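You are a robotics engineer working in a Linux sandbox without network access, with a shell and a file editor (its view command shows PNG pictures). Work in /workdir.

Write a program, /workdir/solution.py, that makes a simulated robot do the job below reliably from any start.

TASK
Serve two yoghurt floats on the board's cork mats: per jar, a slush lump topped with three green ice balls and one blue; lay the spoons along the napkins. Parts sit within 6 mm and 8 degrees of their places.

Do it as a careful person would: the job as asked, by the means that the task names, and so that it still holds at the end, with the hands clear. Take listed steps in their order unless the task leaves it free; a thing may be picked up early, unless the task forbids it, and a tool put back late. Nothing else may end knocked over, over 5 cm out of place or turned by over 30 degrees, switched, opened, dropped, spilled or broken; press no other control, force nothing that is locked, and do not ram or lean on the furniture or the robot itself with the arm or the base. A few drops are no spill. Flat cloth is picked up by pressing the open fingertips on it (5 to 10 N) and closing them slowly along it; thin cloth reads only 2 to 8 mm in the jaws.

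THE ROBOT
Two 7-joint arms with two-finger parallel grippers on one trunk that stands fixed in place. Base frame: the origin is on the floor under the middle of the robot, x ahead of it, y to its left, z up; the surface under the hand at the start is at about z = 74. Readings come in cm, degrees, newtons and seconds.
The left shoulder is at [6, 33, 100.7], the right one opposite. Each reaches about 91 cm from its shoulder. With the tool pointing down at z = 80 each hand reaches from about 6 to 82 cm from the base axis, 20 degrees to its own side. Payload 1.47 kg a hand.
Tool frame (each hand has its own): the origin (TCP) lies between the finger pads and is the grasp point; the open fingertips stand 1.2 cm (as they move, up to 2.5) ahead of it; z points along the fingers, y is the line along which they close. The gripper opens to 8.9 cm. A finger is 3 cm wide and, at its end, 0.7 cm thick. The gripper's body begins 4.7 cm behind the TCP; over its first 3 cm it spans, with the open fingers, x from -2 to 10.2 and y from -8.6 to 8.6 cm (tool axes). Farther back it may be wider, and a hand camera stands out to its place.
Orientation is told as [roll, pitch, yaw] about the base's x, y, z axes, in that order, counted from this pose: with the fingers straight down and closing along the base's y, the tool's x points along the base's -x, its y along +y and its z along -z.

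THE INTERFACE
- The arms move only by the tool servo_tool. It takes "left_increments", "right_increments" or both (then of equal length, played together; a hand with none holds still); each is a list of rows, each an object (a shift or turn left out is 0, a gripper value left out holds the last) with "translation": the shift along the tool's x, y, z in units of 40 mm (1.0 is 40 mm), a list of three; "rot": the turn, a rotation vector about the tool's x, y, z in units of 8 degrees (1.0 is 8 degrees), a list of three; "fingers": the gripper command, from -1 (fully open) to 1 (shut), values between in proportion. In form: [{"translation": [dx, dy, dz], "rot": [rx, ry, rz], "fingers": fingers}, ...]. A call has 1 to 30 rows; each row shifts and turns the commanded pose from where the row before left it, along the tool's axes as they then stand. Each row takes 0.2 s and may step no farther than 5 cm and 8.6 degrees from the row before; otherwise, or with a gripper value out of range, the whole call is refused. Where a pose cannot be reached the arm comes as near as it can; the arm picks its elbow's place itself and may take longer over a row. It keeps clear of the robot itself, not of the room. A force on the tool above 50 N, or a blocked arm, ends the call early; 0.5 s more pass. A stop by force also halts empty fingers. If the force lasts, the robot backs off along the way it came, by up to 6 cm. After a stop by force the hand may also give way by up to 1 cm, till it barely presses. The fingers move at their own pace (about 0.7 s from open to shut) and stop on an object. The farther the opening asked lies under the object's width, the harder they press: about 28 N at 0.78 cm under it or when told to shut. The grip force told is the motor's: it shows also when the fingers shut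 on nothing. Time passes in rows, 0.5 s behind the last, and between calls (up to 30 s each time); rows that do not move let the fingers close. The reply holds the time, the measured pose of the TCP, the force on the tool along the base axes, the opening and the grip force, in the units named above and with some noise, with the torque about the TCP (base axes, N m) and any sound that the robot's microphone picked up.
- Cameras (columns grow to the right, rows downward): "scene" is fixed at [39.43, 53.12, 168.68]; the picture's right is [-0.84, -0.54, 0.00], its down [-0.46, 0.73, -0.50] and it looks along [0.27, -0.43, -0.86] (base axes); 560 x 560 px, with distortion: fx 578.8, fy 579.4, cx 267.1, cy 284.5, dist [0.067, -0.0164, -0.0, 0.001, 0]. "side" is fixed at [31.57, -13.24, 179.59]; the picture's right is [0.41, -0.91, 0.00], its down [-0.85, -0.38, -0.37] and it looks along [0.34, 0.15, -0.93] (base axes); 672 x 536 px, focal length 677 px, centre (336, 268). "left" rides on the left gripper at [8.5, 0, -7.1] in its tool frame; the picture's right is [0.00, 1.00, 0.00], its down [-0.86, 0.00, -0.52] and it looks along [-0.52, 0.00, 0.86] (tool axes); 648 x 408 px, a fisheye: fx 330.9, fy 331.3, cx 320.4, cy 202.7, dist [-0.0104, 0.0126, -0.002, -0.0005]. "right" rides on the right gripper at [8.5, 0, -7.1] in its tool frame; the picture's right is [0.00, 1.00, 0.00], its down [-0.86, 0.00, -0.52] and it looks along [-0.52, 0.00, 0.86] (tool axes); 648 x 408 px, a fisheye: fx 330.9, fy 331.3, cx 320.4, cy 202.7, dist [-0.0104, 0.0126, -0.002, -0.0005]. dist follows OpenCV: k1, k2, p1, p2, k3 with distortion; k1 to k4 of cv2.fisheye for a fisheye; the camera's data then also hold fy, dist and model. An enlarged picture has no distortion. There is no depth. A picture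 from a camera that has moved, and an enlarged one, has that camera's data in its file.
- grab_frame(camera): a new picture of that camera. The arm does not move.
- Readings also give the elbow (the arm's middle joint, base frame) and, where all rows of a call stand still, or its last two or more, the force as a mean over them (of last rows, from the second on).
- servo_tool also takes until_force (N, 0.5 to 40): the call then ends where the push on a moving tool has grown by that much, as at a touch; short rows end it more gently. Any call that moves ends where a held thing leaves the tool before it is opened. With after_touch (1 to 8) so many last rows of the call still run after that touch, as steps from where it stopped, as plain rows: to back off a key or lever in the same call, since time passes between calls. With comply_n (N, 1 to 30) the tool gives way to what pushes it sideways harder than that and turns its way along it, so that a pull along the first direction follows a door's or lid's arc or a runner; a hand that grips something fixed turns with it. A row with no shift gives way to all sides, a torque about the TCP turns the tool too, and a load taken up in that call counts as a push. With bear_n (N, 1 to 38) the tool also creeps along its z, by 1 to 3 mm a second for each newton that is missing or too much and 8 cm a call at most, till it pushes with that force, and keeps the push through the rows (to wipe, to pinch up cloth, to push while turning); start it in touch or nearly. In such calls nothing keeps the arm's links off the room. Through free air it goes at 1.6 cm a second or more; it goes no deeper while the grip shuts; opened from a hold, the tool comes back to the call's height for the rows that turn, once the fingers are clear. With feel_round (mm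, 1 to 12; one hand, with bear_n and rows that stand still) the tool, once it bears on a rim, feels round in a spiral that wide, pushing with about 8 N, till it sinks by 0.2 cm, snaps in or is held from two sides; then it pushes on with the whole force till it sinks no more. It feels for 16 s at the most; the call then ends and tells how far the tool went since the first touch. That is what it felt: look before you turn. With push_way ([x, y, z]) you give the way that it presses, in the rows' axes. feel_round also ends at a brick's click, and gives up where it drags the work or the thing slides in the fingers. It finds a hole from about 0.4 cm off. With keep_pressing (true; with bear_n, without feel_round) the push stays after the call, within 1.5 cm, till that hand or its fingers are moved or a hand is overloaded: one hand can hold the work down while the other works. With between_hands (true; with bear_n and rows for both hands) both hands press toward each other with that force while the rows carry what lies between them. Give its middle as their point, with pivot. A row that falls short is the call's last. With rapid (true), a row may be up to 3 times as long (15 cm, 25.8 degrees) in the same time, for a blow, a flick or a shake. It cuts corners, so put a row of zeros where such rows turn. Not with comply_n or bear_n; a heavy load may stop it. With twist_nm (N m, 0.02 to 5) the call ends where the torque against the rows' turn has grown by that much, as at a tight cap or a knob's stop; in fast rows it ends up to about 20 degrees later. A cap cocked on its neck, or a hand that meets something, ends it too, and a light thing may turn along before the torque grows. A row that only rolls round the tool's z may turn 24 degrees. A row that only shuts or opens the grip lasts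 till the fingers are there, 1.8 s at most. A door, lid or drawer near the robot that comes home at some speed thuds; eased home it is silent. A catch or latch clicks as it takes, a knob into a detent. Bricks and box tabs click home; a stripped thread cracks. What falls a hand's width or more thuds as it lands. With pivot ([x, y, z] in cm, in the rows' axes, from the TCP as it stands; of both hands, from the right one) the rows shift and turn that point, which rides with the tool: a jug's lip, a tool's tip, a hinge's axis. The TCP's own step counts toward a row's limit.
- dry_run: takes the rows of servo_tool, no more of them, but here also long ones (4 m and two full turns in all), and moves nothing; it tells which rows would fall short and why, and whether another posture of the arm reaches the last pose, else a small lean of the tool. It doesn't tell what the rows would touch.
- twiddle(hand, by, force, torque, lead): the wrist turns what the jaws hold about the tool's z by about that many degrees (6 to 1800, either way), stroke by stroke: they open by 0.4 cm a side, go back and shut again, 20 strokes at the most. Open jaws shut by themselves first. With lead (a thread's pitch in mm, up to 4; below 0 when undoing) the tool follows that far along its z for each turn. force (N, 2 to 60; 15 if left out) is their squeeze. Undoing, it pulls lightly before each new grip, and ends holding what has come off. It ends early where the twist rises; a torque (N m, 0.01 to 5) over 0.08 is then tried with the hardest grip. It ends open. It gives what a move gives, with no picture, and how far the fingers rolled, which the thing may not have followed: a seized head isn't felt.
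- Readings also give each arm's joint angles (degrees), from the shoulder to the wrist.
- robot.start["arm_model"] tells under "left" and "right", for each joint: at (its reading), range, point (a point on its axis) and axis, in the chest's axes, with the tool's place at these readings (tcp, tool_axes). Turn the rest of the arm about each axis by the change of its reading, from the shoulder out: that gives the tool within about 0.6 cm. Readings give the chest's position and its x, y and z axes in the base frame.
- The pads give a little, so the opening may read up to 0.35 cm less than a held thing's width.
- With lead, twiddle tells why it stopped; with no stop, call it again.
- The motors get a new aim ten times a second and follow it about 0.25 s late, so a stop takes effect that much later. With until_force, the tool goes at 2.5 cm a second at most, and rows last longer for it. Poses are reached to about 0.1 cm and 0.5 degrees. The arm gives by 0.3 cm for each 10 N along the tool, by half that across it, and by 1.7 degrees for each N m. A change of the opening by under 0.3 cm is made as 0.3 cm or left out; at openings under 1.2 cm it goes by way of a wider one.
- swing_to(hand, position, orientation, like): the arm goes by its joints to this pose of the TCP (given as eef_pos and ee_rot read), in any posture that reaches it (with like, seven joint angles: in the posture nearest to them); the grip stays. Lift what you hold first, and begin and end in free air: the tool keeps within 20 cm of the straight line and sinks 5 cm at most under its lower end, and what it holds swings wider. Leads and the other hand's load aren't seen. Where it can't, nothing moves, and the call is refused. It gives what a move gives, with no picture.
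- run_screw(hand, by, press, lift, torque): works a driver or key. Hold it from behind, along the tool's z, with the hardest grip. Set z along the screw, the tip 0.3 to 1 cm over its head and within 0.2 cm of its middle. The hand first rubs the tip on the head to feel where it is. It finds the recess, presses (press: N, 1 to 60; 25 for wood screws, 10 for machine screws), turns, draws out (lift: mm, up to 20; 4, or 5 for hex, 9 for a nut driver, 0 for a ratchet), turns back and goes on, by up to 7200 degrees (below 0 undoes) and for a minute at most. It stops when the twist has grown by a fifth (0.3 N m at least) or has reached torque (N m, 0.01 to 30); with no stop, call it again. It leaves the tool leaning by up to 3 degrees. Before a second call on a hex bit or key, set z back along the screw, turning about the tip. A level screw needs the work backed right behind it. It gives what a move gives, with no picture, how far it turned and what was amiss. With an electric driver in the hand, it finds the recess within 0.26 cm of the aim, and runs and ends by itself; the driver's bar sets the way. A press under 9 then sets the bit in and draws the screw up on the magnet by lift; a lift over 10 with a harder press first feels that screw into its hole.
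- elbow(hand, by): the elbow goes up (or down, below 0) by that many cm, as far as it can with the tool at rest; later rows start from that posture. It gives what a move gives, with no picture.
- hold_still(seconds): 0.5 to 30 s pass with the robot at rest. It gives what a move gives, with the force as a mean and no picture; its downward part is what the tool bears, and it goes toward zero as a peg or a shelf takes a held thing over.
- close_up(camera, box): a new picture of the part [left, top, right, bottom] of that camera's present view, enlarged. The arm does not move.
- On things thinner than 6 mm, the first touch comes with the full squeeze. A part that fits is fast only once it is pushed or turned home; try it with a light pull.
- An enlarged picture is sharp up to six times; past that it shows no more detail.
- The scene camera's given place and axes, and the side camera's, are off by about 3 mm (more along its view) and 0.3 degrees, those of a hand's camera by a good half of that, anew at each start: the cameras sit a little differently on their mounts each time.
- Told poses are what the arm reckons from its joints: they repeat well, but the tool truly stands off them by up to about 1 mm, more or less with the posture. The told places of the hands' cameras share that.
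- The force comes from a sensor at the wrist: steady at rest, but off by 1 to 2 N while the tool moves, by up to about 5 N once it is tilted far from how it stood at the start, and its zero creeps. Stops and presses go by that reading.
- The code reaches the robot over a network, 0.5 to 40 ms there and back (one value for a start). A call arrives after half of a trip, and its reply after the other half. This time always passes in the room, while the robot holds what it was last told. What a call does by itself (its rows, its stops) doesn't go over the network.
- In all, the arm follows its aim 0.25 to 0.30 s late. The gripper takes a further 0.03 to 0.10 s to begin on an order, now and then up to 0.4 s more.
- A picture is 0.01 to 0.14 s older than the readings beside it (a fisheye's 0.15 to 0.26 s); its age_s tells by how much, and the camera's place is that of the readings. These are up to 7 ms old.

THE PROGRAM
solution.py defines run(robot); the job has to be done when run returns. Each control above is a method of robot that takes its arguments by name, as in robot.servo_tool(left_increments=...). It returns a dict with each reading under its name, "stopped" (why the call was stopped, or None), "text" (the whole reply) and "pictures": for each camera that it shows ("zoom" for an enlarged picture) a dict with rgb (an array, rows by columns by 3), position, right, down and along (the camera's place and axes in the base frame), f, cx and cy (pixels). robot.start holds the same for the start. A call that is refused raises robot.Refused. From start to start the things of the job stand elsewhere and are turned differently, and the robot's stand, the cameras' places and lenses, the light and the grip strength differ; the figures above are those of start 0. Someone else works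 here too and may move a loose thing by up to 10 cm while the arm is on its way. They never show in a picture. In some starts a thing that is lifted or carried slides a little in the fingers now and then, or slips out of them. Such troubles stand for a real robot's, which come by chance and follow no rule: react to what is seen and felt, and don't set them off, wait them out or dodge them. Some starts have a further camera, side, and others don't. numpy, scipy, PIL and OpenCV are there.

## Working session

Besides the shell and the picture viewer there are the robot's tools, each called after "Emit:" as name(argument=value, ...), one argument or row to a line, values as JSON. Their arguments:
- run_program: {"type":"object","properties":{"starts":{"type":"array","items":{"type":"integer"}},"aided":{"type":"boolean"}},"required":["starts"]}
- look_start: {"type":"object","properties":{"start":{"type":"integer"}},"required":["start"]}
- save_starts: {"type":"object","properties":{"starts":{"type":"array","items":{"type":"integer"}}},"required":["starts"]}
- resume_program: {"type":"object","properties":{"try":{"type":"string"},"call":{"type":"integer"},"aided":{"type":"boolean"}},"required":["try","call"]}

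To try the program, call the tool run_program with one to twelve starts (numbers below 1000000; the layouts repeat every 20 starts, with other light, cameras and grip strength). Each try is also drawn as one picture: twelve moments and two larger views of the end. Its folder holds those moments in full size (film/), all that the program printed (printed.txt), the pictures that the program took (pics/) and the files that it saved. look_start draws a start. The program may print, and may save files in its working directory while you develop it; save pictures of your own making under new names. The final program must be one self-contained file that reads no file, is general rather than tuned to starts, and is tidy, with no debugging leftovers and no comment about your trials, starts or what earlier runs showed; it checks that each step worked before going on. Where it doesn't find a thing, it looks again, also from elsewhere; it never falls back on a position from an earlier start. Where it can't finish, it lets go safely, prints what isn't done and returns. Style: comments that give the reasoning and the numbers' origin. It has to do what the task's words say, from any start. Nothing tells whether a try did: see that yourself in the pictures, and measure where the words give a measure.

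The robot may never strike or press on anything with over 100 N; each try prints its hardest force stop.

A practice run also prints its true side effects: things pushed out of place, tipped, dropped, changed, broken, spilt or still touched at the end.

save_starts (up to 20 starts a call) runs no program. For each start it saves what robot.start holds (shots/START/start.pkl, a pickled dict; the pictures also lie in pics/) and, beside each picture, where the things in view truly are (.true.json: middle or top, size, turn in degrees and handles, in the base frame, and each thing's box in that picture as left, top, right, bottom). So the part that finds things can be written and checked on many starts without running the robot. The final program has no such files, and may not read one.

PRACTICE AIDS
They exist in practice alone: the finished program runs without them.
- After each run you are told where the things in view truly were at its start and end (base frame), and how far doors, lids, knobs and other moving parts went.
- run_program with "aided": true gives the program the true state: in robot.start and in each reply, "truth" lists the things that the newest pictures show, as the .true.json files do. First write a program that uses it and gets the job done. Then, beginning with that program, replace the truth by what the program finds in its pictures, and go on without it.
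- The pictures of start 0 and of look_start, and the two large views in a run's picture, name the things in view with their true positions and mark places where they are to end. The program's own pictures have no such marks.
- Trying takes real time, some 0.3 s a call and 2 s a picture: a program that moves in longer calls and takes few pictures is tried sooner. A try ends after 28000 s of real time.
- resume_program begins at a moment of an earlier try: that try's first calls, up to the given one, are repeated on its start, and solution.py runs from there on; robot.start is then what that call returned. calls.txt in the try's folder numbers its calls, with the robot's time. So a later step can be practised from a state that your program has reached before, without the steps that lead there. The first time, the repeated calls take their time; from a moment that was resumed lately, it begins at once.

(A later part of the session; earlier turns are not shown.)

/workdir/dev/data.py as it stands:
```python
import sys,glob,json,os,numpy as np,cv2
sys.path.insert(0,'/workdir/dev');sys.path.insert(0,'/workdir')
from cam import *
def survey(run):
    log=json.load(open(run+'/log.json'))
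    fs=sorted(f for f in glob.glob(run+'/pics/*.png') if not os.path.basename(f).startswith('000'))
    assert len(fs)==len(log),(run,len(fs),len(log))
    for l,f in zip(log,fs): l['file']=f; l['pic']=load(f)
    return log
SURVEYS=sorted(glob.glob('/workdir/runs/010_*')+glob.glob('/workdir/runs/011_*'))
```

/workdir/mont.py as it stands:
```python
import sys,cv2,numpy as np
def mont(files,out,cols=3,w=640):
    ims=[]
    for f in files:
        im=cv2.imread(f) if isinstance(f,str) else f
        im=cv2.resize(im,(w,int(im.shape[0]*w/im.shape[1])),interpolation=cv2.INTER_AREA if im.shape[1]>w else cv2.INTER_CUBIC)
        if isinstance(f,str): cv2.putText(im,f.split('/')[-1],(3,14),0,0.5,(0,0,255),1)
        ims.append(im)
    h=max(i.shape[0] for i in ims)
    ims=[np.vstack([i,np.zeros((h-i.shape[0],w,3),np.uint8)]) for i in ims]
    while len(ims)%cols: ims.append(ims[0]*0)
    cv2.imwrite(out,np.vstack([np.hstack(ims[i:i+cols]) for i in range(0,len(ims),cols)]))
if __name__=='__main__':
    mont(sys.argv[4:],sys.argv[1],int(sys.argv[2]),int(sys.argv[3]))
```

```bash
cd /workdir && cat src/f_job.py
```

```text
# ---------------------------------------------------------------------------------------------
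# The job.

# Places of the left camera (x, y, heading, tilt) that between them show the working area; the
# right one takes their mirror images, in an order that keeps the two hands apart.
SURVEY = ((44.0, 38.0, 0.0, 18.0), (69.0, 38.0, 0.0, 26.0), (70.0, 12.0, -10.0, 26.0),
          (45.0, 12.0, -10.0, 18.0))
SURVEY_ORDER = ((0, 0), (1, 1), (2, 1), (1, 2), (0, 3), (3, 0))
SURVEY_HEIGHT = 111.0
NEEDED = {"jar": 2, "lump": 2, "green": 6, "blue": 2, "spoon": 2}
OVER_JAR = 19.0               # from this far above a jar's middle the fingers clear its rim
CLOSE = {"lump": 0.25, "green": 0.3, "blue": 0.3}


class Trouble(Exception):
    """A step went otherwise than planned: the hands are cleared and the table is looked over."""


@dataclass(eq=False)
class Slot:
    """One place of the finished dish, as an offset from the board or from a jar's slot."""
    name: str
    kind: str
    offset: tuple
    jar: "Slot" = None
    thing: Thing = None

    def goal(self, board):
        jar = self.jar and self.jar.thing
        base = board if jar is None else np.r_[jar.place[:3], board[3]]
        return Goal(np.r_[to_room(base, self.offset), board[3]], jar)


def recipe():
    """The slots in the card's order."""
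    jars = [Slot(f"jar {n}", "jar", (u, 0.0, HALF["jar"] - MAT_DEPTH)) for n, u in enumerate(MATS, 1)]
    lumps = [Slot(f"lump in {jar.name}", "lump", (0.0, 0.0, LUMP_IN_JAR), jar) for jar in jars]
    on_lump = [0.0, 0.0, LUMP_IN_JAR + HALF["lump"] + HALF["green"]]
    balls = [Slot(f"{kind} ball in {jar.name}", kind, TOPPING_RADIUS * unit(angle) + on_lump, jar)
             for jar in jars for kind, angle in TOPPING]
    spoons = [Slot(f"spoon {n}", "spoon", ((box[0] + box[1]) / 2, 0.1, HALF["spoon"]))
              for n, box in enumerate(NAPKINS, 1)]
    return jars + lumps + balls + spoons


@dataclass
class Load:
    """A thing in the fingers."""
    arm: Arm
    thing: Thing
    hold: Hold
    middle: np.ndarray        # its middle in the tool frame

    def place(self):
        pose = self.arm.aim
        return np.r_[pose[:3] + tool_axes(pose) @ self.middle, pose[3] - self.hold.heading]

    def points(self):
        return to_room(self.place(), skin(self.thing.kind))


class Job:
    def __init__(self, robot):
        self.robot, self.link = robot, Link(robot)
        self.arms = [Arm(self.link, hand) for hand in HANDS]
        self.room, self.slots = Room(), recipe()
        self.tuning = {}          # for each arm, its camera's shift and colour cast
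        self.load = None

    def note(self, *what):
        pass

    # Looking.

    def photo(self, arm):
        arm.settle()
        picture = self.robot.grab_frame(camera=arm.hand)["pictures"][arm.hand]
        return View(picture, arm.aim, arm.gap)

    def look(self, arm):
        return self.photo(arm).calibrate(*self.tuning[arm])

    def sweep(self):
        """Views of the whole table; the first sweep also calibrates the cameras."""
        photos = {arm: {} for arm in self.arms}
        for pair in SURVEY_ORDER:
            goals = {}
            for arm, k in zip(self.arms, pair):
                x, y, heading, tilt = SURVEY[k]
                side = SIDE[arm.hand]
                goals[arm] = pose_with([x, side * y, SURVEY_HEIGHT], CAMERA, side * heading, tilt)
            if self.link.together(goals):
                raise Trouble("an arm was stopped while looking the table over")
            for arm, k in zip(self.arms, pair):
                if k not in photos[arm]:
                    photos[arm][k] = self.photo(arm)
        views = []
        for arm in self.arms:
            own = list(photos[arm].values())
            if arm not in self.tuning:
                shift = fit(own, finger_outline, [0.0] * 3, [0.5] * 3, [0.3] * 3).place
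                self.tuning[arm] = shift, table_cast(own)
            views += [view.calibrate(*self.tuning[arm]) for view in own]
        return views

    def hide_jars(self, view):
        for thing in self.room.things:
            if thing.kind == "jar" and thing.served:
                view.hide(to_room(thing.place, skin("jar")))

    def survey(self):
        """Note anew where everything lies that is not served yet."""
        room, views = self.room, self.sweep()
        bare, room.area = bare_table(views)
        room.card = find_card(views, room.area)
        if room.card is not None:
            room.area &= over_box(room.card, (0.0, 99.0, -CARD_HALF, CARD_HALF), level(TABLE)) > 1.0
        for view in views:
            hide_card(view, room.card)
            self.hide_jars(view)
        yaws = np.arange(0.0, 360.0, 6.0) if room.board is None else (
            room.board[3] + np.arange(-48.0, 49.0, 6.0))
        board = find_board(views, room.area, yaws)
        if board is None:
            raise Trouble("the board is not in view")
        room.board = board
        known = {kind: [thing.place for thing in room.loose(kind)] for kind in NEEDED}
        room.things = [thing for thing in room.things if thing.served]
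        for kind, count in NEEDED.items():
            served = [thing for thing in room.things if thing.kind == kind]
            if len(served) < count:
                places = [place for place in find(views, kind, room.area, known=known[kind])
                          if all(apart(place, thing.place) > 1.5 for thing in served)]
                room.things += [Thing(kind, place) for place in places[:count - len(served)]]
        room.map_clutter(views, bare)
        for thing in room.things:
            if not thing.served:
                thing.place = room.resting(thing.kind, thing.place)

    def overlook(self, arm, point, height, heading=None):
        """A view straight down on a point, from at least that far above it."""
        heading = arm.aim[3] if heading is None else heading
        options = np.array(list(itertools.product(np.arange(-180.0, 181.0, 15.0),
                                                  (16.0, 24.0, 32.0, 40.0), (0.0, 2.0, 4.0))))
        poses = np.array([pose_with(point + [0.0, 0.0, height + higher], CAMERA, heading + turn, tilt)
                          for turn, tilt, higher in options])
        gap = None if self.load else OPEN
        scores = rate(self.room, arm, poses, *self.bulk(arm, gap))
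        scores -= np.abs(options - [0.0, 16.0, 0.0]) @ [0.02, 0.02, 0.1]
        if not np.isfinite(scores.max()):
            raise Trouble("no view from above can be reached")
        self.travel(arm, poses[scores.argmax()], gap)
        return self.look(arm)

    def holding(self, look):
        """Whether the load is in the fingers.  Round ice and slush the jaws read the same as when
        they are empty, so there only a look can tell."""
        arm, kind = self.load.arm, self.load.thing.kind
        low, high = JAWS[kind].holding
        if look and JAWS[kind].asked and find_held(self.look(arm), kind, self.load.middle) is None:
            return False
        return low < arm.gap < high

    # Moving.

    def bulk(self, arm, gap=None):
        """The hand with its load as tool-frame points, and the things that are part of it."""
        cloud = np.vstack(gripper(arm.gap if gap is None else gap))
        if self.load is None:
            return cloud, ()
        held = (self.load.points() - arm.aim[:3]) @ tool_axes(arm.aim)
        return np.vstack([cloud, held]), (self.load.thing,)

    def go(self, arm, *way, step=4.0, gap=None):
        """Move through free air, and make sure of having arrived with the load."""
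        stopped = arm.move(*way, step=step, gap=gap)
        if self.load and not self.holding(look=stopped):
            raise Trouble(f"the {self.load.thing.kind} slipped out of the fingers")
        if stopped or np.linalg.norm(arm.measured()[:3] - way[-1][:3]) > 1.5:
            raise Trouble(f"the {arm.hand} arm did not arrive: {stopped}")

    def travel(self, arm, pose, gap=None):
        heights, step = (TRAVEL, TRAVEL + 5.0), 4.0
        if self.load and self.load.thing.kind == "jar":       # low and gently, for it is full
            hanging = arm.aim[2] - self.load.points()[:, 2].min()
            heights, step = hanging + BOARD_TOP + np.array([0.9, 2.3, 4.3, 10.3]), 2.0
        cloud, skip = self.bulk(arm, gap)
        first, *way = route(self.room, arm, pose, cloud, heights, skip)
        if first[2] > arm.aim[2] + 0.1:
            self.go(arm, first, step=step / 2)
        self.go(arm, *way, step=step, gap=gap)

    def park(self, arm):
        """Stand aside, high and on the arm's own side."""
        home = np.array([32.0, SIDE[arm.hand] * 48.0, 100.0, 0.0, 0.0, 0.0])
        if np.abs(arm.aim - home).max() > 2.0:
            self.travel(arm, home, OPEN)

    def clear_for(self, arm):
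        self.park(self.arms[1 - self.arms.index(arm)])

    # Taking and putting.

    def take(self, plan):
        arm, thing, kind = plan.arm, plan.thing, plan.thing.kind
        jaws = JAWS[kind]

        def grasp():
            return pose_for(arm, kind, plan.hold, Goal(thing.place))

        def sighted(views):
            found = refit(views, kind, thing.place)
            if found is None:
                raise Trouble(f"the {kind} is not where it was")
            return self.room.resting(kind, found.place)

        self.clear_for(arm)
        if kind == "jar":         # only from straight above does its rim show evenly all round
            far = self.overlook(arm, thing.place[:3], OVER_JAR, grasp()[3])
        else:
            self.travel(arm, raised(grasp()), OPEN)
            far = self.look(arm)
        thing.place = sighted([far])
        # A second look, with the fingertips just above it, is as late as a look can be.
        above = {"jar": 7.0, "spoon": 5.0}.get(kind, 3.5)
        self.travel(arm, shifted(grasp(), [0.0, 0.0, above]), max(jaws.wide, 5.0))
        near = self.look(arm)
        place = sighted([near])
        if apart(place, thing.place) > 0.5:
            thing.place = place
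        elif kind != "jar":
            thing.place = sighted([far, near])
        pose = grasp()
        self.go(arm, shifted(pose, [0.0, 0.0, above - 0.7]), gap=jaws.wide)
        if arm.feel(pose, 4.0, 0.3):
            if arm.aim[2] > pose[2] + 0.45:
                raise Trouble(f"the fingers met something on the way down to the {kind}")
            arm.move(shifted(arm.aim, [0.0, 0.0, 0.3]))
        arm.grip(jaws.asked)
        arm.settle()
        middle = (thing.place[:3] - arm.aim[:3]) @ tool_axes(arm.aim)
        self.load = Load(arm, thing, plan.hold, middle * [1.0, 0.0, 1.0])     # the jaws centre it
        if not self.holding(look=False):
            raise Trouble(f"the fingers missed the {kind}")

    def put_pose(self, goal):
        """The best pose for the load at the goal."""
        load = self.load
        kind, family = load.thing.kind, load.hold.family
        choices = [hold for hold in holds(kind) if hold.family == family]
        best = ranked(self.room, load.arm, load.thing, goal, choices, load.middle)
        if not best:
            raise Trouble(f"the {kind} can't be brought to its place")
        return pose_for(load.arm, kind, best[family][1], goal, load.middle)

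    def release(self):
        arm, thing = self.load.arm, self.load.thing
        thing.place, self.load = self.load.place(), None
        arm.grip(JAWS[thing.kind].loose)
        self.go(arm, shifted(arm.aim, [0.0, 0.0, 6.5 if thing.kind == "jar" else 3.0]), step=1.5)

    def set_down(self, pose):
        """Lower the load till it stands, and let it go."""
        arm, kind = self.load.arm, self.load.thing.kind
        near = shifted(pose, [0.0, 0.0, 0.9])
        met = arm.feel(near, 4.0, 0.4)
        if not met:
            arm.trim(near)
            met = arm.feel(shifted(pose, [0.0, 0.0, -0.6]), 2.0, 0.1)
        self.note("down", met, arm.aim - pose)
        if met and arm.aim[2] > pose[2] + 1.5:
            raise Trouble(f"the {kind} met something on the way down")
        self.release()

    def put_on_table(self, goal):
        pose = self.put_pose(goal)
        self.travel(self.load.arm, shifted(pose, [0.0, 0.0, 2.0]))
        self.set_down(pose)

    def put_on_board(self, slot):
        room, arm = self.room, self.load.arm
        pose = self.put_pose(slot.goal(room.board))
        self.travel(arm, shifted(pose, [0.0, 0.0, 2.0 if slot.kind == "jar" else 9.0]))
        view = self.look(arm)
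        view.hide(self.load.points())
        self.hide_jars(view)
        board = fit_board([view], room.board, 0.6)
        self.note("board", board.place - room.board, board.agree, board.cover)
        if board.agree < 0.5 or apart(board.place, room.board) > 0.6:
            raise Trouble("the board is not where it was")
        self.set_down(pose)

    def put_in_jar(self, slot):
        load, room, jar = self.load, self.room, slot.jar.thing
        arm = load.arm
        view = self.overlook(arm, jar.place[:3], OVER_JAR, self.put_pose(slot.goal(room.board))[3])
        middle = find_held(view, slot.kind, load.middle)
        self.note("inhand", load.middle, find_held.last)
        if middle is None:
            raise Trouble(f"the {slot.kind} is not in the fingers")
        if np.linalg.norm(middle - load.middle) < 0.25:       # it has not slid: both measures count
            middle = (middle + load.middle) / 2
        load.middle = middle
        view.hide(load.points())
        self.sight_jar(view, jar)
        goal = slot.goal(room.board)
        if slot.kind in BALLS:
            goal = drop_point(goal, [other.thing for other in self.within(slot.jar)[1:] if other.thing])
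        pose = self.put_pose(goal)
        above = shifted(pose, [0.0, 0.0, 2.5 if slot.kind == "lump" else 0.8])
        self.go(arm, raised(above, min(arm.aim[2], TRAVEL)), above, step=2.0)
        if arm.feel(pose, 3.0, 0.2):
            self.note("touch", arm.aim - pose)
            pose[2] = arm.aim[2] + 0.1
        arm.trim(pose)
        self.note("aim", load.place()[:3] - jar.place[:3], goal.place[:2] - jar.place[:2], [round(apart(o.thing.place, load.place()), 2) for o in self.within(slot.jar)[1:] if o.thing])
        self.release()

    # Checking and mending.

    def within(self, jar_slot):
        """The slots of a jar, the lump's first."""
        return [slot for slot in self.slots if slot.jar is jar_slot]

    def sight_jar(self, view, jar):
        rim = fit([view], outline_of("jar"), jar.place, (1.0, 1.0, 0.0, 0.0), (2.0, 2.0, 0.02, 0.04))
        self.note("rim", (rim.place - jar.place)[:2], rim.agree, rim.cover)
        if rim.agree < 0.6:
            raise Trouble("a jar is not where it was")
        jar.place[:2] = rim.place[:2]

    def check_on_board(self, arm, slot, thing):
        """Count a jar or spoon as served if it is seen well in its place."""
        room = self.room
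        thing.place = slot.goal(room.board).place
        view = self.overlook(arm, thing.place[:3], OVER_JAR if slot.kind == "jar" else 24.0)
        found = refit([view], slot.kind, thing.place, 1.0)
        if found is None:
            raise Trouble(f"the {slot.kind} is not where it was put")
        thing.place = room.resting(slot.kind, found.place)
        view.hide(to_room(thing.place, skin(slot.kind)))
        self.hide_jars(view)
        board = fit_board([view], room.board, 0.6)
        self.note("board", board.place - room.board, board.agree, board.cover, board.weakest)
        goal = slot.goal(room.board).place
        turned = abs(wrap(thing.place[3] - goal[3])) * (slot.kind == "spoon")
        self.note("check", slot.name, thing.place - goal, turned)
        if apart(thing.place, goal) < 0.35 and turned < 4.0:
            slot.thing, thing.served = thing, True

    def take_stock(self, arm, jar_slot):
        """See what lies in a jar, and match it to the jar's slots."""
        room, jar = self.room, jar_slot.thing
        view = self.overlook(arm, jar.place[:3], OVER_JAR)
        self.sight_jar(view, jar)
        lump, *tops = self.within(jar_slot)
        mouth = np.hypot(MAP_X - jar.place[0], MAP_Y - jar.place[1]) < MOUTH - 0.5
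        floor = jar.place[2] + LUMP_IN_JAR + HALF["lump"]
        seen = {kind: find([view], kind, mouth, floor) for kind in BALLS}
        if not any(seen.values()):
            place = find_sunk_lump(view, jar.place)
            seen["lump"] = [] if place is None else [place]
        for kind, places in seen.items():
            slots = [slot for slot in (lump, *tops) if slot.kind == kind]
            room.things = [t for t in room.things if all(t is not slot.thing for slot in slots)]
            goals = [slot.goal(room.board).place for slot in slots]
            far = np.array([[apart(goal, place) ** 2 for place in places] for goal in goals])
            for slot in slots:
                slot.thing = None
            for i, j in zip(*optimize.linear_sum_assignment(far)):
                slots[i].thing = Thing(kind, np.r_[places[j][:2], goals[i][2:]], True)
                room.things.append(slots[i].thing)
        self.note("stock", *[(slot.thing.place - jar.place)[:2] for slot in (lump, *tops) if slot.thing], "off", *[round(apart(slot.thing.place, slot.goal(room.board).place), 2) for slot in (lump, *tops) if slot.thing])

    def stroke(self, arm, kind, first, last):
        """Rest the shut fingertips lightly on what lies under the first pose, and draw them on."""
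        self.travel(arm, raised(first), 0.0)
        self.go(arm, shifted(first, [0.0, 0.0, 4.0 if kind == "lump" else 2.5]), step=2.0)
        near = shifted(first, [0.0, 0.0, 0.5])
        met = arm.feel(near, 2.5, 0.2)
        if not met:
            arm.trim(near)
            met = arm.feel(shifted(first, [0.0, 0.0, -0.6]), 1.5, 0.07)
        f0 = np.array(arm.read("contact_force")); z0 = arm.aim[2] - first[2]
        if met:
            # The stop leaves the fingers barely touching; each 0.1 cm deeper adds some 1.5 N.
            arm.move(shifted(arm.aim, [0.0, 0.0, -0.15 if kind == "lump" else -0.07]))
            f1 = np.array(arm.read("contact_force"))
            arm.feel(arm.aim + last - first, 5.0, 0.1)
            self.note("stroke", first[3:5], (last - first)[:2], z0, f0[2], f1[2], np.array(arm.read("contact_force")))
        else:
            self.note("no stroke", met, z0, f0)
        self.go(arm, raised(arm.aim), step=1.5)

    def misplaced(self, jar_slot):
        """What should be shifted within a jar, as (thing, shift), the worst first.  A ball that
        still waits for a neighbour belongs against the glass, to give that one room to fall."""
        lump, *tops = self.within(jar_slot)
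        axis, wrong = jar_slot.thing.place[:3], []
        for slot in [slot for slot in tops if slot.thing] or [slot for slot in [lump] if slot.thing]:
            wanted, close = slot.goal(self.room.board).place[:3], CLOSE[slot.kind]
            if slot is not lump and any(other.thing is None and apart(other.offset, slot.offset) < 3.0
                                        for other in tops):
                wanted[:2] = axis[:2] + (wanted - axis)[:2] * AT_WALL / TOPPING_RADIUS
                close = 0.2
            if apart(wanted, slot.thing.place) > close:
                wrong.append((slot.thing, wanted - slot.thing.place[:3]))
        return sorted(wrong, key=lambda item: -np.linalg.norm(item[1]))

    def tend(self, arm, jar_slot):
        """Look into a jar and shift what lies amiss, stroke by stroke."""
        self.take_stock(arm, jar_slot)
        for _ in range(10):
            balls = [slot.thing for slot in self.within(jar_slot)[1:] if slot.thing]
            for (thing, by), most in itertools.product(self.misplaced(jar_slot), (0.8, 0.4)):
                poses = plan_stroke(arm, jar_slot.thing, thing, [b for b in balls if b is not thing],
                                    by * min(1.0, most / np.linalg.norm(by)))
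                if poses is not None:
                    break
            else:
                return
            self.stroke(arm, thing.kind, *poses)
            self.take_stock(arm, jar_slot)

    # The steps.

    def serve(self, slot):
        """One attempt at a slot, or at the first leg of it."""
        room = self.room
        things, goal = room.loose(slot.kind), slot.goal(room.board)
        if not things:
            raise Trouble(f"no {slot.kind} is in view")
        in_the_way = [thing for thing in things if apart(thing.place, goal.place) < 4.0]
        plan = plan_move(room, self.arms, in_the_way or things, goal)
        if plan is None:
            raise Trouble(f"no {slot.kind} can be reached")
        self.note("plan", slot.name, plan.arm.hand, plan.thing.place, plan.hold.family, plan.hold.heading, plan.hold.tilt, plan.score)
        self.take(plan)
        if plan.goal is not goal:
            self.put_on_table(plan.goal)
        elif slot.jar is None:
            self.put_on_board(slot)
            self.check_on_board(plan.arm, slot, plan.thing)
        else:
            self.put_in_jar(slot)
            room.things.remove(plan.thing)
            self.tend(plan.arm, slot.jar)

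    def clear_hands(self):
        if self.load and self.holding(look=True):
            self.put_on_table(Goal(self.load.thing.place))
        self.load = None
        for arm in self.arms:
            arm.sync()
            if arm.aim[2] < TRAVEL:
                arm.grip(min(arm.gap + 1.0, OPEN))
                arm.move(raised(arm.aim), step=2.0)
            arm.move(raised(arm.aim, 100.0), gap=OPEN)

    def missing(self):
        return [slot for slot in self.slots if slot.thing is None]

    def run(self):
        surveys, attempts = 6, 30
        while self.missing() and surveys and attempts:
            try:
                surveys -= 1
                self.clear_hands()
                self.survey()
                while self.missing() and attempts:
                    attempts -= 1
                    self.serve(self.missing()[0])
            except Trouble as trouble:
                print(f"Looking again: {trouble}.")
        self.clear_hands()
        for arm in self.arms:
            self.park(arm)
        names = [slot.name for slot in self.missing()]
        print("Not done: " + ", ".join(names) if names else "Both floats are served.")


def run(robot):
    Job(robot).run()
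```

```bash
cd /workdir && cat src/c_view.py src/d_find.py
```

```text
# ---------------------------------------------------------------------------------------------
# Pictures.  Colours are log ratios to green, less those of the table, which takes the camera's
# cast out.  Measured so (red, blue): green ball (-.03, -.43), blue ball (-.20, .08), yoghurt and
# slush (.17, -.25), spoon handle (.28, -.38), board (.41, -.30), paper (.12, -.10).

CAMERA = np.array([8.5, 0.0, -7.1])       # a hand camera's place in the tool frame
CELL = 0.25                               # side of a cell of the maps of the table
MAP_X, MAP_Y = np.meshgrid(np.arange(18.0, 100.0, CELL), np.arange(-70.0, 70.0, CELL),
                           indexing="ij")


def level(z):
    """The maps' cells as points at the height z."""
    return np.stack([MAP_X, MAP_Y, np.full_like(MAP_X, z)], -1)


def cells(points):
    """Map indices of points."""
    index = np.rint((points[..., :2] - [MAP_X[0, 0], MAP_Y[0, 0]]) / CELL).astype(int)
    index = np.clip(index, 0, np.array(MAP_X.shape) - 1)
    return index[..., 0], index[..., 1]


class View:
    """One picture of a hand camera, with the parts that the gripper covers marked as unseen."""

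    def __init__(self, picture, pose, gap):
        self.picture, self.pose, self.gap = picture, pose, gap
        self.axes = np.array([picture["right"], picture["down"], picture["along"]])
        self.eye = np.array(picture["position"], float)
        self.rgb = cv2.GaussianBlur(np.asarray(picture["rgb"], np.float32), (0, 0), 0.7)
        self.chroma = np.log(self.rgb[..., ::2] + 8.0) - np.log(self.rgb[..., 1:2] + 8.0)
        self.maps = {"light": self.rgb.mean(2) / 150.0,        # the table reads about 150
                     "burnt": np.float32(self.rgb.max(2) > 248)}
        rows, columns = np.indices(self.rgb.shape[:2])
        # The fisheye's corners are black and the gripper's body fills the lowest rows.
        self.seen = ((np.hypot(columns - picture["cx"], rows - picture["cy"]) < 335)
                     & (rows < 385)).astype(np.uint8)

    def calibrate(self, shift, cast):
        """Apply the camera's true place on its mount and the table's colour as it sees it."""
        self.eye = self.picture["position"] + tool_axes(self.pose) @ shift
        red, blue = np.moveaxis(self.chroma - np.float32(cast), 2, 0)
        light = self.maps["light"]
        self.maps.update(red=red, green=-red - blue, blue=blue - red, cream=red - blue,
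                         tan=(red - blue) * light, tint=np.hypot(red, blue),
                         slush=red - blue + 0.4 * light, steel=red - blue - 0.5 * light,
                         line=cv2.morphologyEx(light, cv2.MORPH_BLACKHAT, np.ones((7, 7))))
        for part in gripper(self.gap)[:8]:
            self.hide(self.pose[:3] + part @ tool_axes(self.pose).T)
        return self

    def project(self, points):
        """Pixel indices of points, by the fisheye model."""
        p = self.picture
        q = (points - self.eye) @ self.axes.T
        off = np.hypot(q[..., 0], q[..., 1]) + 1e-9
        angle = np.minimum(np.arctan2(off, q[..., 2]), 1.5)
        scale = angle * np.polyval([*p["dist"][::-1], 1.0], angle ** 2) / off
        pixels = q[..., :2] * scale[..., None] * [p["f"], p["fy"]] + [p["cx"], p["cy"]]
        return (pixels - 0.5).astype(np.float32)

    def hide(self, points):
        """Mark what lies behind a convex cloud of points as unseen."""
        hull = cv2.convexHull(np.rint(self.project(points)).astype(np.int32))
        cv2.fillConvexPoly(self.seen, hull, 0)
        cv2.polylines(self.seen, [hull], True, 0, 6)

    def sample(self, feature, points):
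        """The feature at a 2-D array of points, and which of them are seen."""
        pixels = self.project(points)
        values = cv2.remap(self.maps[feature], pixels, None, cv2.INTER_LINEAR,
                           borderMode=cv2.BORDER_REPLICATE)
        return values, cv2.remap(self.seen, pixels, None, cv2.INTER_NEAREST) > 0


def top_view(views, feature, z):
    """The feature on the level z as a map, mostly from the steepest views; 0 where unseen."""
    points = level(z)
    total, weights = 0.0, 1e-9
    for view in views:
        values, seen = view.sample(feature, points)
        weight = seen * ((view.eye[2] - z) / np.linalg.norm(points - view.eye, axis=-1)) ** 10
        weight *= 1.0 - 0.99 * view.sample("burnt", points)[0]
        total, weights = total + weight * values, weights + weight
    return np.float32(total / weights)


def matches(image, area, pattern, size, floor, spacing, yaws=(0.0,)):
    """Where in the area a map is higher within a pattern than on each of its sides, as (x, y, yaw),
    the best first.  pattern(u, v) gives the inner region and the sides, out to size."""
    x, y = np.meshgrid(*[np.arange(-size, size + CELL / 2, CELL)] * 2, indexing="ij")
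    scores = []
    for c, s, _ in unit(np.asarray(yaws)):
        within, *sides = (np.float32(region / region.sum())
                          for region in pattern(c * x + s * y, c * y - s * x))
        scores.append(np.min([cv2.filter2D(image, -1, within - side) for side in sides], 0))
    best, turn = np.max(scores, 0) * area, np.argmax(scores, 0)
    found = []
    while best.max() > floor and len(found) < 16:
        at = np.unravel_index(best.argmax(), best.shape)
        found.append((MAP_X[at], MAP_Y[at], yaws[turn[at]]))
        best[np.hypot(MAP_X - MAP_X[at], MAP_Y - MAP_Y[at]) < spacing] = 0.0
    return found


# ---------------------------------------------------------------------------------------------
# Fitting an outline to the edges in one or more views.

@dataclass
class Edge:
    """A chain of points with the feature higher on its left, as the camera sees it."""
    points: np.ndarray
    feature: str
    step: float               # a step in the feature that is clearly this edge
    rough: float = 0.04       # how far the true edge may wander from the chain
    form: str = "step"        # or "either" side higher, or a thin dark "line"


@dataclass
class Fit:
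    place: np.ndarray
    agree: float              # share of the seen outline that has an edge where it should
    weakest: float            # the same for its worst edge, low also if that is hardly seen
    cover: float              # share of the outline that is seen, in the best view


def profiles(view, outline, place, offsets):
    """For each piece of the outline: edge strength across it, the blur of that, whether it is
    seen, how each number of the place moves it, and which edge it belongs to."""
    edges = outline(view, place)
    nudged = [outline(view, place + nudge) for nudge in 0.01 * np.eye(len(place))]
    pitch = offsets[1] - offsets[0]
    for k, edge in enumerate(edges):
        middles = (edge.points[1:] + edge.points[:-1]) / 2
        rays = middles - view.eye
        across = np.cross(rays, np.diff(edge.points, axis=0))
        across /= np.linalg.norm(across, axis=1, keepdims=True)
        values, seen = view.sample(edge.feature,
                                   middles[:, None] + offsets[:, None] * across[:, None])
        blur = np.hypot(edge.rough, np.linalg.norm(rays, axis=1).mean() / view.picture["f"])
        width = blur / pitch
        order = 2 if edge.form == "line" else 1
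        slope = ndimage.gaussian_filter1d(values, width, order=order, mode="nearest")
        # Scaled so that a sharp step, or a line as wide as the blur, reads its own height.
        strength = 2.5 * (-width) ** order * slope / edge.step
        if edge.form == "either":
            strength = np.abs(strength)
        moves = np.array([other[k].points - edge.points for other in nudged]) / 0.01
        levers = np.einsum("pnc,nc->np", (moves[:, 1:] + moves[:, :-1]) / 2, across)
        yield (strength * seen, np.full(len(rays), blur), seen[:, len(offsets) // 2], levers,
               np.full(len(rays), k))


def fit(views, outline, guess, search, doubt):
    """The place near guess at which outline(view, place) lies on edges.  Each number is first
    searched within +-search, then all are refined, held to the guess within about doubt."""
    guess, search, doubt = (np.asarray(a, float) for a in (guess, search, doubt))
    place, pitch = guess.copy(), 0.04
    for stage in range(4):
        reach = 0.6 if stage else 0.6 + 1.5 * search[:3].max()
        offsets = pitch * np.arange(-int(reach / pitch), int(reach / pitch) + 1)
        parts = [[np.concatenate(a) for a in zip(*profiles(view, outline, place, offsets))]
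                 for view in views]
        cover = max(part[2].mean() for part in parts)
        strength, blur, seen, levers, owner = (np.concatenate(a) for a in zip(*parts))
        if seen.sum() < 6:
            return Fit(guess, 0.0, 0.0, 0.0)
        if stage == 0:
            votes = ndimage.uniform_filter1d(np.tanh(np.maximum(strength, -0.2)), 3)
            trials = np.array(list(itertools.product(
                *[np.linspace(-s, s, 17) if s else [0.0] for s in search])), np.float32)
            index = np.rint((trials @ np.float32(levers.T) - offsets[0]) / pitch).astype(int)
            totals = votes[np.arange(len(votes)), index.clip(0, len(offsets) - 1)].sum(1)
            place += trials[totals.argmax()]
            continue
        strength, blur, levers = strength[seen], blur[seen], levers[seen]
        near = strength * (np.abs(offsets) < (4.0 - 0.6 * stage) * blur[:, None])
        peak = near[:, 1:-1].argmax(1) + 1
        low, top, high = (strength[np.arange(len(peak)), peak + k] for k in (-1, 0, 1))
        between = np.clip((high - low) / np.maximum(4 * top - 2 * low - 2 * high, 1e-6), -1, 1)
        errors, change = offsets[peak] + pitch * between, np.zeros(len(place))
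        for _ in range(5):
            misfit = (errors - levers @ change) / blur
            weight = np.clip(top, 0.0, 1.0) ** 2 / blur ** 2 / (1.0 + misfit ** 2) ** 2
            change = np.linalg.solve(levers.T * weight @ levers + np.diag(doubt ** -2.0),
                                     levers.T * weight @ errors + (guess - place) / doubt ** 2)
        place += change
    good = (top > 0.5) & (np.abs(misfit) < 1.5)
    shares = np.bincount(owner[seen], good, owner.max() + 1) / np.maximum(
        np.bincount(owner, seen), 0.4 * np.bincount(owner))
    return Fit(place, good.mean(), shares.min(), cover)


def chain(a, b, step=0.3):
    return np.linspace(a, b, 2 + int(np.linalg.norm(np.subtract(b, a)) / step))


def loop(box, step=0.3):
    """A level box's outline, anticlockwise from above."""
    corners = [(box[i], box[j], 0.0) for i, j in ((0, 2), (1, 2), (1, 3), (0, 3), (0, 2))]
    return np.vstack([chain(a, b, step)[:-1] for a, b in zip(corners, corners[1:])]
                     + corners[:1])


CIRCLE = unit(np.linspace(0.0, 360.0, 61))


def silhouette(view, middle, radius, half, rounding):
    """The outline of an upright drum with rounded edges; a ball if all three sizes are equal."""
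    ray = middle - view.eye
    distance = np.linalg.norm(ray)
    side = np.cross(ray, view.axes[1])
    side /= np.linalg.norm(side)
    lean = radius / distance
    normals = (CIRCLE[:, :2] @ [side, np.cross(side, ray / distance)] * np.sqrt(1 - lean ** 2)
               - lean * ray / distance)
    level = normals * [1.0, 1.0, 0.0]
    points = ((radius - rounding) * level / np.linalg.norm(level, axis=1, keepdims=True)
              + rounding * normals)
    points[:, 2] += (half - rounding) * np.tanh(8.0 * normals[:, 2])
    return middle + points


def finger_outline(view, shift):
    """The edges of the fully open pads as they seem to stand if the camera is off its told place
    by shift.  That is some 0.15 cm on each axis, as much as a ball has to spare in a jar."""
    inner, outer, end, side = 4.465, 5.24, 1.075, 1.48
    pieces = (((-side, inner, end - 2.6), (-side, inner, end - 0.15)),
              ((0.15 - side, inner, end), (1.2, inner, end)),
              ((side, inner + 0.25, end), (side, inner + 0.6, end)),
              ((side, outer, end - 0.2), (side, outer, end - 2.2)))
    chains = [np.linspace(a, b, 13) for a, b in pieces]
    chains += [points[::-1] * [1.0, -1.0, 1.0] for points in chains]
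    return [Edge(view.pose[:3] + (points - shift) @ tool_axes(view.pose).T, "light", 0.3, 0.02)
            for points in chains]


def table_cast(views):
    """The table's colour in a camera: it fills most of the working area."""
    points = level(TABLE)[48:240:4, 80:-80:4]
    colours = []
    for view in views:
        columns, rows = np.rint(view.project(points.reshape(-1, 3))).astype(int).T
        above_fingers = (rows >= 0) & (rows < 240) & (columns > 40) & (columns < 600)
        at = rows[above_fingers], columns[above_fingers]
        colours.append(view.chroma[at][view.maps["burnt"][at] == 0])
    colours = np.concatenate(colours)
    cast = np.median(colours, 0)
    for _ in range(3):
        cast = np.median(colours[np.linalg.norm(colours - cast, axis=1) < 0.07], 0)
    return cast


# ---------------------------------------------------------------------------------------------
# Finding the things: a coarse match on a top view gives candidates, and one counts only if its
# whole outline then fits the pictures at a height where such a thing can lie.

def outline_of(kind):
    """The function that gives a thing's edges, for a view and a place.  Balls and lumps have no
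    yaw; their fourth number is by how much they look larger than they usually do."""
    def ball(view, place):
        size, step = 1.15 + place[3], 0.2 if kind == "green" else 0.12
        return [Edge(silhouette(view, place[:3], size, size, size), kind, step, 0.03)]

    def lump(view, place):
        points = silhouette(view, place[:3], 2.55 + place[3], HALF[kind] + place[3], 0.9)
        return [Edge(points, "slush", 0.25, 0.08)]

    def sunk_lump(view, place):       # as cream as the yoghurt, but it casts a shadow on that
        points = silhouette(view, place[:3], 2.5 + place[3], HALF["lump"] + place[3], 0.9)
        return [Edge(points, "light", 0.1, 0.07)]

    def jar(view, place):
        rim = place[:3] + RIM * CIRCLE + [0.0, 0.0, HALF[kind] - 0.1]
        return [Edge(rim, "light", 0.12, 0.07, "line")]

    def spoon(view, place):
        u0, u1, v0, v1 = BOWL
        bowl = CIRCLE[::2] * [u1, (v1 - v0) / 2, 0.0] + [0.0, (v0 + v1) / 2, 0.1]
        return [Edge(to_room(place, loop(HANDLE, 0.2) + [0.0, 0.0, 0.2]), "tan", 0.1, 0.06),
                Edge(to_room(place, bowl), "steel", 0.2, 0.06, "either")]

    def board(view, place):
        cork = [MAT_RADIUS * CIRCLE + [u, 0.0, 0.0] for u in MATS]
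        return ([Edge(to_room(place, loop(box)), "light", 0.5) for box in NAPKINS]
                + [Edge(to_room(place, mat), "tan", 0.2, 0.15) for mat in cork])

    def card(view, place):
        top = 6.0 * np.array([np.tan(np.radians(CARD_LEAN)), 0.0, 1.0])
        left, right = np.array([[0.0, CARD_HALF, 0.0], [0.0, -CARD_HALF, 0.0]])
        return [Edge(to_room(place, chain(a, b, 0.5)), "light", 0.15, 0.15)
                for a, b in ((left + top, left), (left, right), (right, right + top))]

    return {"jar": jar, "lump": lump, "sunk lump": sunk_lump, "spoon": spoon, "board": board,
            "card": card}.get(kind, ball)


def nearest(views, place, count):
    """The views that show a place from nearest, of those that show it at all."""
    around = place[:3] + 2.0 * CIRCLE[None, ::10]
    showing = [view for view in views if view.sample("light", around)[1].mean() > 0.3]
    return sorted(showing, key=lambda view: np.linalg.norm(view.eye - place[:3]))[:count]


def looks_like(view, kind, place):
    """Whether the colour within a fitted outline is that of the kind."""
    middle, radius = {"jar": (-1.0, 2.0), "lump": (0.5, 1.6)}.get(kind, (0.0, 0.8))
    points = np.linspace(0.2, 1.0, 4)[:, None, None] * radius * CIRCLE[::4] + [0.0, 0.0, middle]
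    if kind == "spoon":
        points = chain((0.0, -6.0, 0.4), (0.0, 1.0, 0.4))[None]

    def colour(feature):
        values, seen = view.sample(feature, to_room(place, points))
        return np.median(values[seen]) if seen.any() else np.nan

    # The dish and the board are darker than any of them, unless the hand is near and shades them.
    if not colour("light") > np.interp(view.eye[2] - place[2], (12.0, 30.0), (0.2, 0.55)):
        return False
    if kind in BALLS:
        return colour(kind) > (0.25 if kind == "green" else 0.13)
    if kind == "spoon":
        return colour("cream") > 0.35 and colour("green") > -0.05
    creamy = colour("cream") > 0.28 and colour("red") < 0.27 and colour("green") < 0.22
    return creamy or colour("burnt") > 0.5


def refit(views, kind, guess, search=0.6, expected=True):
    """The fit of a thing that lies about at the guess, or None if it is not there.  Where none is
    expected, each of its edges has to show, not just most of the outline."""
    spoon = kind == "spoon"
    guess = np.r_[guess[:3], guess[3] if spoon else 0.0]
    found = fit(views, outline_of(kind), guess, (search, search, 0.0, 5.0 * spoon),
                (1.0, 1.0, 0.5, 10.0) if spoon else (1.0, 1.0, 0.2, 0.04))
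    enough = 0.4 if kind in BALLS else 0.55       # the balls' colours tell much by themselves
    if ((found.agree if expected else found.weakest) > enough and found.cover > 0.5
            and looks_like(views[-1], kind, found.place) and abs(found.place[2] - guess[2]) < 2.0):
        return found
    return None


def ring(inner, outer):
    return lambda u, v: (np.hypot(u, v) >= inner) & (np.hypot(u, v) <= outer)


def candidates(views, kind, area, floor):
    """Rough places where a thing of the kind may lie, at about the height of that floor."""
    def blobs(feature, z, top, radius, least):
        image = np.clip(top_view(views, feature, z) / top, 0.0, 1.0)
        within, around = ring(0.0, 0.85 * radius), ring(radius + 0.4, radius + 1.0)
        found = matches(image, area, lambda u, v: (within(u, v), around(u, v)), radius + 1.0, least,
                        1.6 * radius)
        return [np.array([x, y, z, 0.0]) for x, y, _ in found]

    z = floor + HALF[kind]
    if kind in BALLS:
        return blobs(kind, z, 0.35 if kind == "green" else 0.22, RADIUS[kind], 0.25)
    if kind == "lump":
        return blobs("slush", z + 0.4, 0.9, RADIUS[kind], 0.15)
    if kind == "jar":
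        image = np.clip(top_view(views, "line", z + HALF[kind]) / 0.2, 0.0, 1.0)
        on, inner, outer = ring(3.0, 3.4), ring(2.3, 2.7), ring(3.7, 4.1)
        found = matches(image, area, lambda u, v: (on(u, v), inner(u, v), outer(u, v)), 4.25, 0.1, 2.0)
        return [np.array([x, y, z, 0.0]) for x, y, _ in found]

    def handle(u, v):
        return [outside((middle - 0.3, middle + 0.3, -4.4, 4.4), u, v) < 0.0
                for middle in (0.0, -1.0, 1.0)]

    z += 1.4                  # most likely it lies on its rest
    found = matches(top_view(views, "tan", z), area, handle, 4.75, 0.04, 2.5, np.arange(0, 180, 6.0))
    back = (HANDLE[2] + HANDLE[3]) / 2
    return [np.r_[[x, y, z] - back * unit(yaw + end + 90.0), yaw + end]
            for x, y, yaw in found for end in (0.0, 180.0)]


def find(views, kind, area, floor=TABLE, known=()):
    """The places of all things of a kind that the views show, the clearest first.  The views are
    tried singly, as the two cameras disagree by up to 0.4 cm from afar."""
    fits = []
    for n, guess in enumerate([*known, *candidates(views, kind, area, floor)]):
        tries = (refit([view], kind, guess, 1.0, n < len(known)) for view in nearest(views, guess, 3))
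        fits += itertools.islice(filter(None, tries), 1)
    places, grips = [], []
    for found in sorted(fits, key=lambda found: -found.weakest):
        grip = to_room(found.place, [0.0, -2.7 if kind == "spoon" else 0.0, 0.0])
        if all(apart(grip, other) > min(1.5 * RADIUS[kind], 3.0) for other in grips):
            places.append(found.place)
            grips.append(grip)
    return places


def find_sunk_lump(view, jar):
    """The place of the lump in a jar that is seen from above, or None."""
    found = fit([view], outline_of("sunk lump"), np.r_[jar[:2], jar[2] + LUMP_IN_JAR, 0.0],
                (1.3, 1.3, 0.0, 0.0), (2.0, 2.0, 0.05, 0.05))
    return found.place if found.agree > 0.55 else None


def find_held(view, kind, middle):
    """The tool-frame place of a ball or lump that is held at about middle, or None."""
    def in_room(place):
        return np.r_[view.pose[:3] + tool_axes(view.pose) @ place[:3], place[3]]

    found = fit([view], lambda view, place: outline_of(kind)(view, in_room(place)), np.r_[middle, 0.0],
                (0.7, 0.0, 0.7, 0.0), (0.4, 0.05, 0.4, 0.02))
    find_held.last = found
    if found.agree > 0.35 and looks_like(view, kind, in_room(found.place)):
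        return found.place[:3] * [1.0, 0.0, 1.0]
    return None


def fit_board(views, guess, search):
    return fit(views, outline_of("board"), guess, (search, search, 0.0, 4.0 * search),
               (1.0, 1.0, 0.01, 5.0))


def find_board(views, area, yaws):
    """The board is the one large reddish thing.  Turned half round it would still have its
    napkins and one mat in place, so several candidates are compared."""
    def pattern(u, v):
        edge = outside(BOARD, u, v)
        paper = np.min([outside(box, u, v) for box in NAPKINS], 0) < 0.0
        return (edge < 0.0) & ~paper, paper | ((edge > 0.0) & (edge < 1.0))

    image = np.clip((top_view(views, "red", BOARD_TOP) - 0.12) / 0.2, 0.0, 1.0)
    guesses = []
    for x, y, yaw in matches(image, area, pattern, 18.5, 0.2, 5.0, yaws)[:3]:
        guess = np.array([x, y, BOARD_TOP, yaw])
        between_napkins = np.mean(NAPKINS, 0)[:2].mean()
        guesses += [guess, np.r_[to_room(guess, [2 * between_napkins, 0.0, 0.0]), yaw + 180.0]]
    fits = [fit_board(views, guess, 1.5) for guess in guesses
            if np.abs(wrap(guess[3] - yaws)).min() < 10.0]
    best = max(fits, key=lambda found: found.agree, default=None)
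    return best.place if best and best.agree > 0.6 else None


def find_card(views, area):
    """The card is the only pale thing that wide; it faces the robot."""
    def pattern(u, v):
        edge = outside((0.0, 3.0, -CARD_HALF, CARD_HALF), u, v)
        return edge < 0.0, (edge > 0.0) & (edge < 2.0) & (u < 3.0)

    image = np.clip(top_view(views, "cream", TABLE) / 0.15, 0.0, 1.0)
    for x, y, yaw in matches(image, area, pattern, 23.5, 0.3, 5.0, np.arange(-30, 31, 3.0))[:3]:
        found = fit(views, outline_of("card"), [x, y, TABLE, yaw], (1.0, 1.5, 0.0, 2.0),
                    (1.0, 1.0, 0.01, 3.0))
        if found.agree > 0.4:
            return found.place
    return None


def hide_card(view, card):
    """The card shows balls and jars too.  It is hidden strip by strip, as the fisheye bends it."""
    if card is not None:
        top = CARD_HEIGHT * np.array([np.tan(np.radians(CARD_LEAN)), 0.0, 1.0])
        for v in np.arange(-CARD_HALF, CARD_HALF, 3.0):
            sides = [chain((0.0, side, 0.0), top + (0.0, side, 0.0), 4.0) for side in (v, v + 3.0)]
            view.hide(to_room(card, np.vstack(sides)))


def bare_table(views):
    """The cells that show nothing but the table, and the table's whole top."""
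    light = top_view(views, "light", TABLE)
    bare = (top_view(views, "tint", TABLE) < 0.085) & (light > 0.65 * np.median(light))
    labels = ndimage.label(ndimage.binary_opening(bare, iterations=4))[0]
    largest = labels == np.bincount(labels[labels > 0], minlength=1).argmax()
    top = np.zeros(bare.shape, np.uint8)
    cv2.fillConvexPoly(top, cv2.convexHull(cv2.findNonZero(np.uint8(largest))), 1)
    return bare, ndimage.binary_erosion(top, iterations=4)
```

```bash
cd /workdir && cat dev/wrap.py dev/d2.py dev/ev.py; ls runs/016_start0 runs/016_start2
```

```text
# dev wrapper
import json, time, traceback
np.set_printoptions(precision=2, suppress=True, linewidth=200)
LOG = []
NOTES = open('notes.txt', 'w')
_init = Trouble.__init__
def _noted(self, *a):
    _init(self, *a); print('TROUBLE', *a, file=NOTES)
Trouble.__init__ = _noted
class DevJob(Job):
    def photo(self, arm):
        arm.settle()
        d = self.robot.grab_frame(camera=arm.hand)
        import inspect
        fr = [f.function for f in inspect.stack()[1:5]]
        LOG.append(dict(hand=arm.hand, pose=arm.aim.tolist(), gap=arm.gap, truth=d.get('truth'), by=fr, t=d.get('time_s'),
                        tuning=[np.array(a).tolist() for a in self.tuning[arm]] if arm in self.tuning else None,
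                        load=self.load and [self.load.thing.kind, self.load.middle.tolist(), self.load.hold.heading],
                        board=None if self.room.board is None else self.room.board.tolist(),
                        slots=[None if s.thing is None else s.thing.place.tolist() for s in self.slots]))
        return View(d["pictures"][arm.hand], arm.aim, arm.gap)
    def note(self, *what):
        print(f"[{len(LOG)} t{self.link.reading['time_s']:.0f}]", *[round(float(w), 2) if isinstance(w, (float, np.floating)) else tuple(map(float, w)) if isinstance(w, tuple) else w for w in what], file=NOTES, flush=True)
    def survey(self):
        super().survey()
        self.note("survey", self.room.board, [sum(t.kind == k for t in self.room.things) for k in NEEDED])
    def take(self, plan):
        super().take(plan)
        self.note("took", plan.thing.place, self.load.middle, plan.arm.gap, plan.arm.read("grip_force"))
    def release(self):
        a = self.load.arm
        self.note("release", a.aim, a.gap, a.read("grip_force"), np.array(a.read("contact_force")))
        super().release()
    def clear_hands(self):
        self.note("clear", *[a.gap for a in self.arms], self.link.reading.get("text", "")[:0])
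        super().clear_hands()
_servo = Link.servo
def servo(self, rows, **o):
    st = _servo(self, rows, **o)
    snd = [l for l in self.reading["text"].splitlines() if "sound" in l.lower() or "heard" in l.lower()]
    if (st and "until_force" not in o) or snd: print("   servo:", st, snd, self.reading["time_s"], file=NOTES)
    return st
Link.servo = servo
def run(robot):
    try:
        DevJob(robot).run()
    except Exception:
        traceback.print_exc(file=__import__('sys').stdout)
    json.dump(LOG, open('log.json', 'w'))
from data import *
import lib as S,time
from mont import mont
np.set_printoptions(precision=2,suppress=True,linewidth=220)
NAME={'glass jar':'jar','slush lump':'lump','green ice ball':'green','blue ice ball':'blue','float spoon':'spoon','serving board':'board'}
def getlog(run):
    run=run if run.startswith('/') else '/workdir/runs/'+run
    log=json.load(open(run+'/log.json'))
    fs=sorted(f for f in glob.glob(run+'/pics/*.png') if not os.path.basename(f).startswith('000'))
    assert len(fs)==len(log),(run,len(fs),len(log))
    tun={}
    for l,f in zip(log,fs):
        l['file']=f
        if l['tuning']: tun[l['hand']]=l['tuning']
    for l in log: l['tuning']=tun.get(l['hand'])
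    return log
def view(l,cal=True):
    v=S.View(load(l['file']),np.array(l['pose']),l['gap'])
    return v.calibrate(*map(np.array,l['tuning'])) if cal else v
def sweep(log,i=0):
    out=[]
    for h in S.HANDS:
        vs=[view(l,False) for l in log[i:i+8] if l['hand']==h]
        f=S.fit(vs,S.finger_outline,[0,0,0],[.5,.5,.5],[.3,.3,.3]);c=S.table_cast(vs)
        out+=[v.calibrate(f.place,c) for v in vs]
    return out
def truths(l,kind): return [np.r_[t['centre'],t['yaw']] for t in l['truth'] or [] if NAME.get(t['name'])==kind]
def crop(v,p,r,size=300):
    c=v.project(np.array(p[:3],float));k=r*v.picture['f']/np.linalg.norm(v.eye-p[:3]);s=size/(2*k)
    M=np.array([[s,0,size/2-s*c[0]],[0,s,size/2-s*c[1]]])
    im=cv2.warpAffine(np.asarray(v.picture['rgb'])[...,::-1].copy(),M,(size,size),flags=cv2.INTER_CUBIC)
    def draw(edges,col=(0,0,255)):
        for e in edges:
            for q in v.project(e.points)[::2]: cv2.circle(im,tuple(np.rint(M@np.r_[q,1]).astype(int)),1,col,-1)
    return im,draw
"""ev.py RUN... : final errors from the last truth in log.json"""
from d2 import *
def errors(T):
    b=[np.r_[t['centre'][:2],75.7,t['yaw']] for t in T if t['name']=='serving board'][-1]
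    return b
if __name__=='__main__':
  for run in sys.argv[1:]:
    log=json.load(open(run+'/log.json'));out=[]
    b=[truths(l,'board')[0] for l in log if truths(l,'board')][-1];b[2]=75.7
    fin=json.load(open(run+'/final.json')) if os.path.exists(run+'/final.json') else None
    for sl in S.recipe():
        g=S.to_room(b,np.array(sl.offset)+(sl.jar.offset if sl.jar else 0))
        for l in log[::-1]:
            c=[t for t in truths(l,sl.kind) if S.apart(t,g)<1.5]
            if c: t=min(c,key=lambda t:S.apart(t,g));out.append(f"{sl.kind[0]}{np.linalg.norm(t[:3]-g):.2f}"+(f"/{S.wrap(t[3]-b[3]):.0f}" if sl.kind=='spoon' else ''));break
        else: out.append(sl.kind[0]+'---')
    print(run.split('/')[-1],*out)
runs/016_start0:
calls.txt
film
film.png
log.json
notes.txt
pics
printed.txt
solution.py

runs/016_start2:
calls.txt
film
film.png
log.json
notes.txt
pics
printed.txt
solution.py
```

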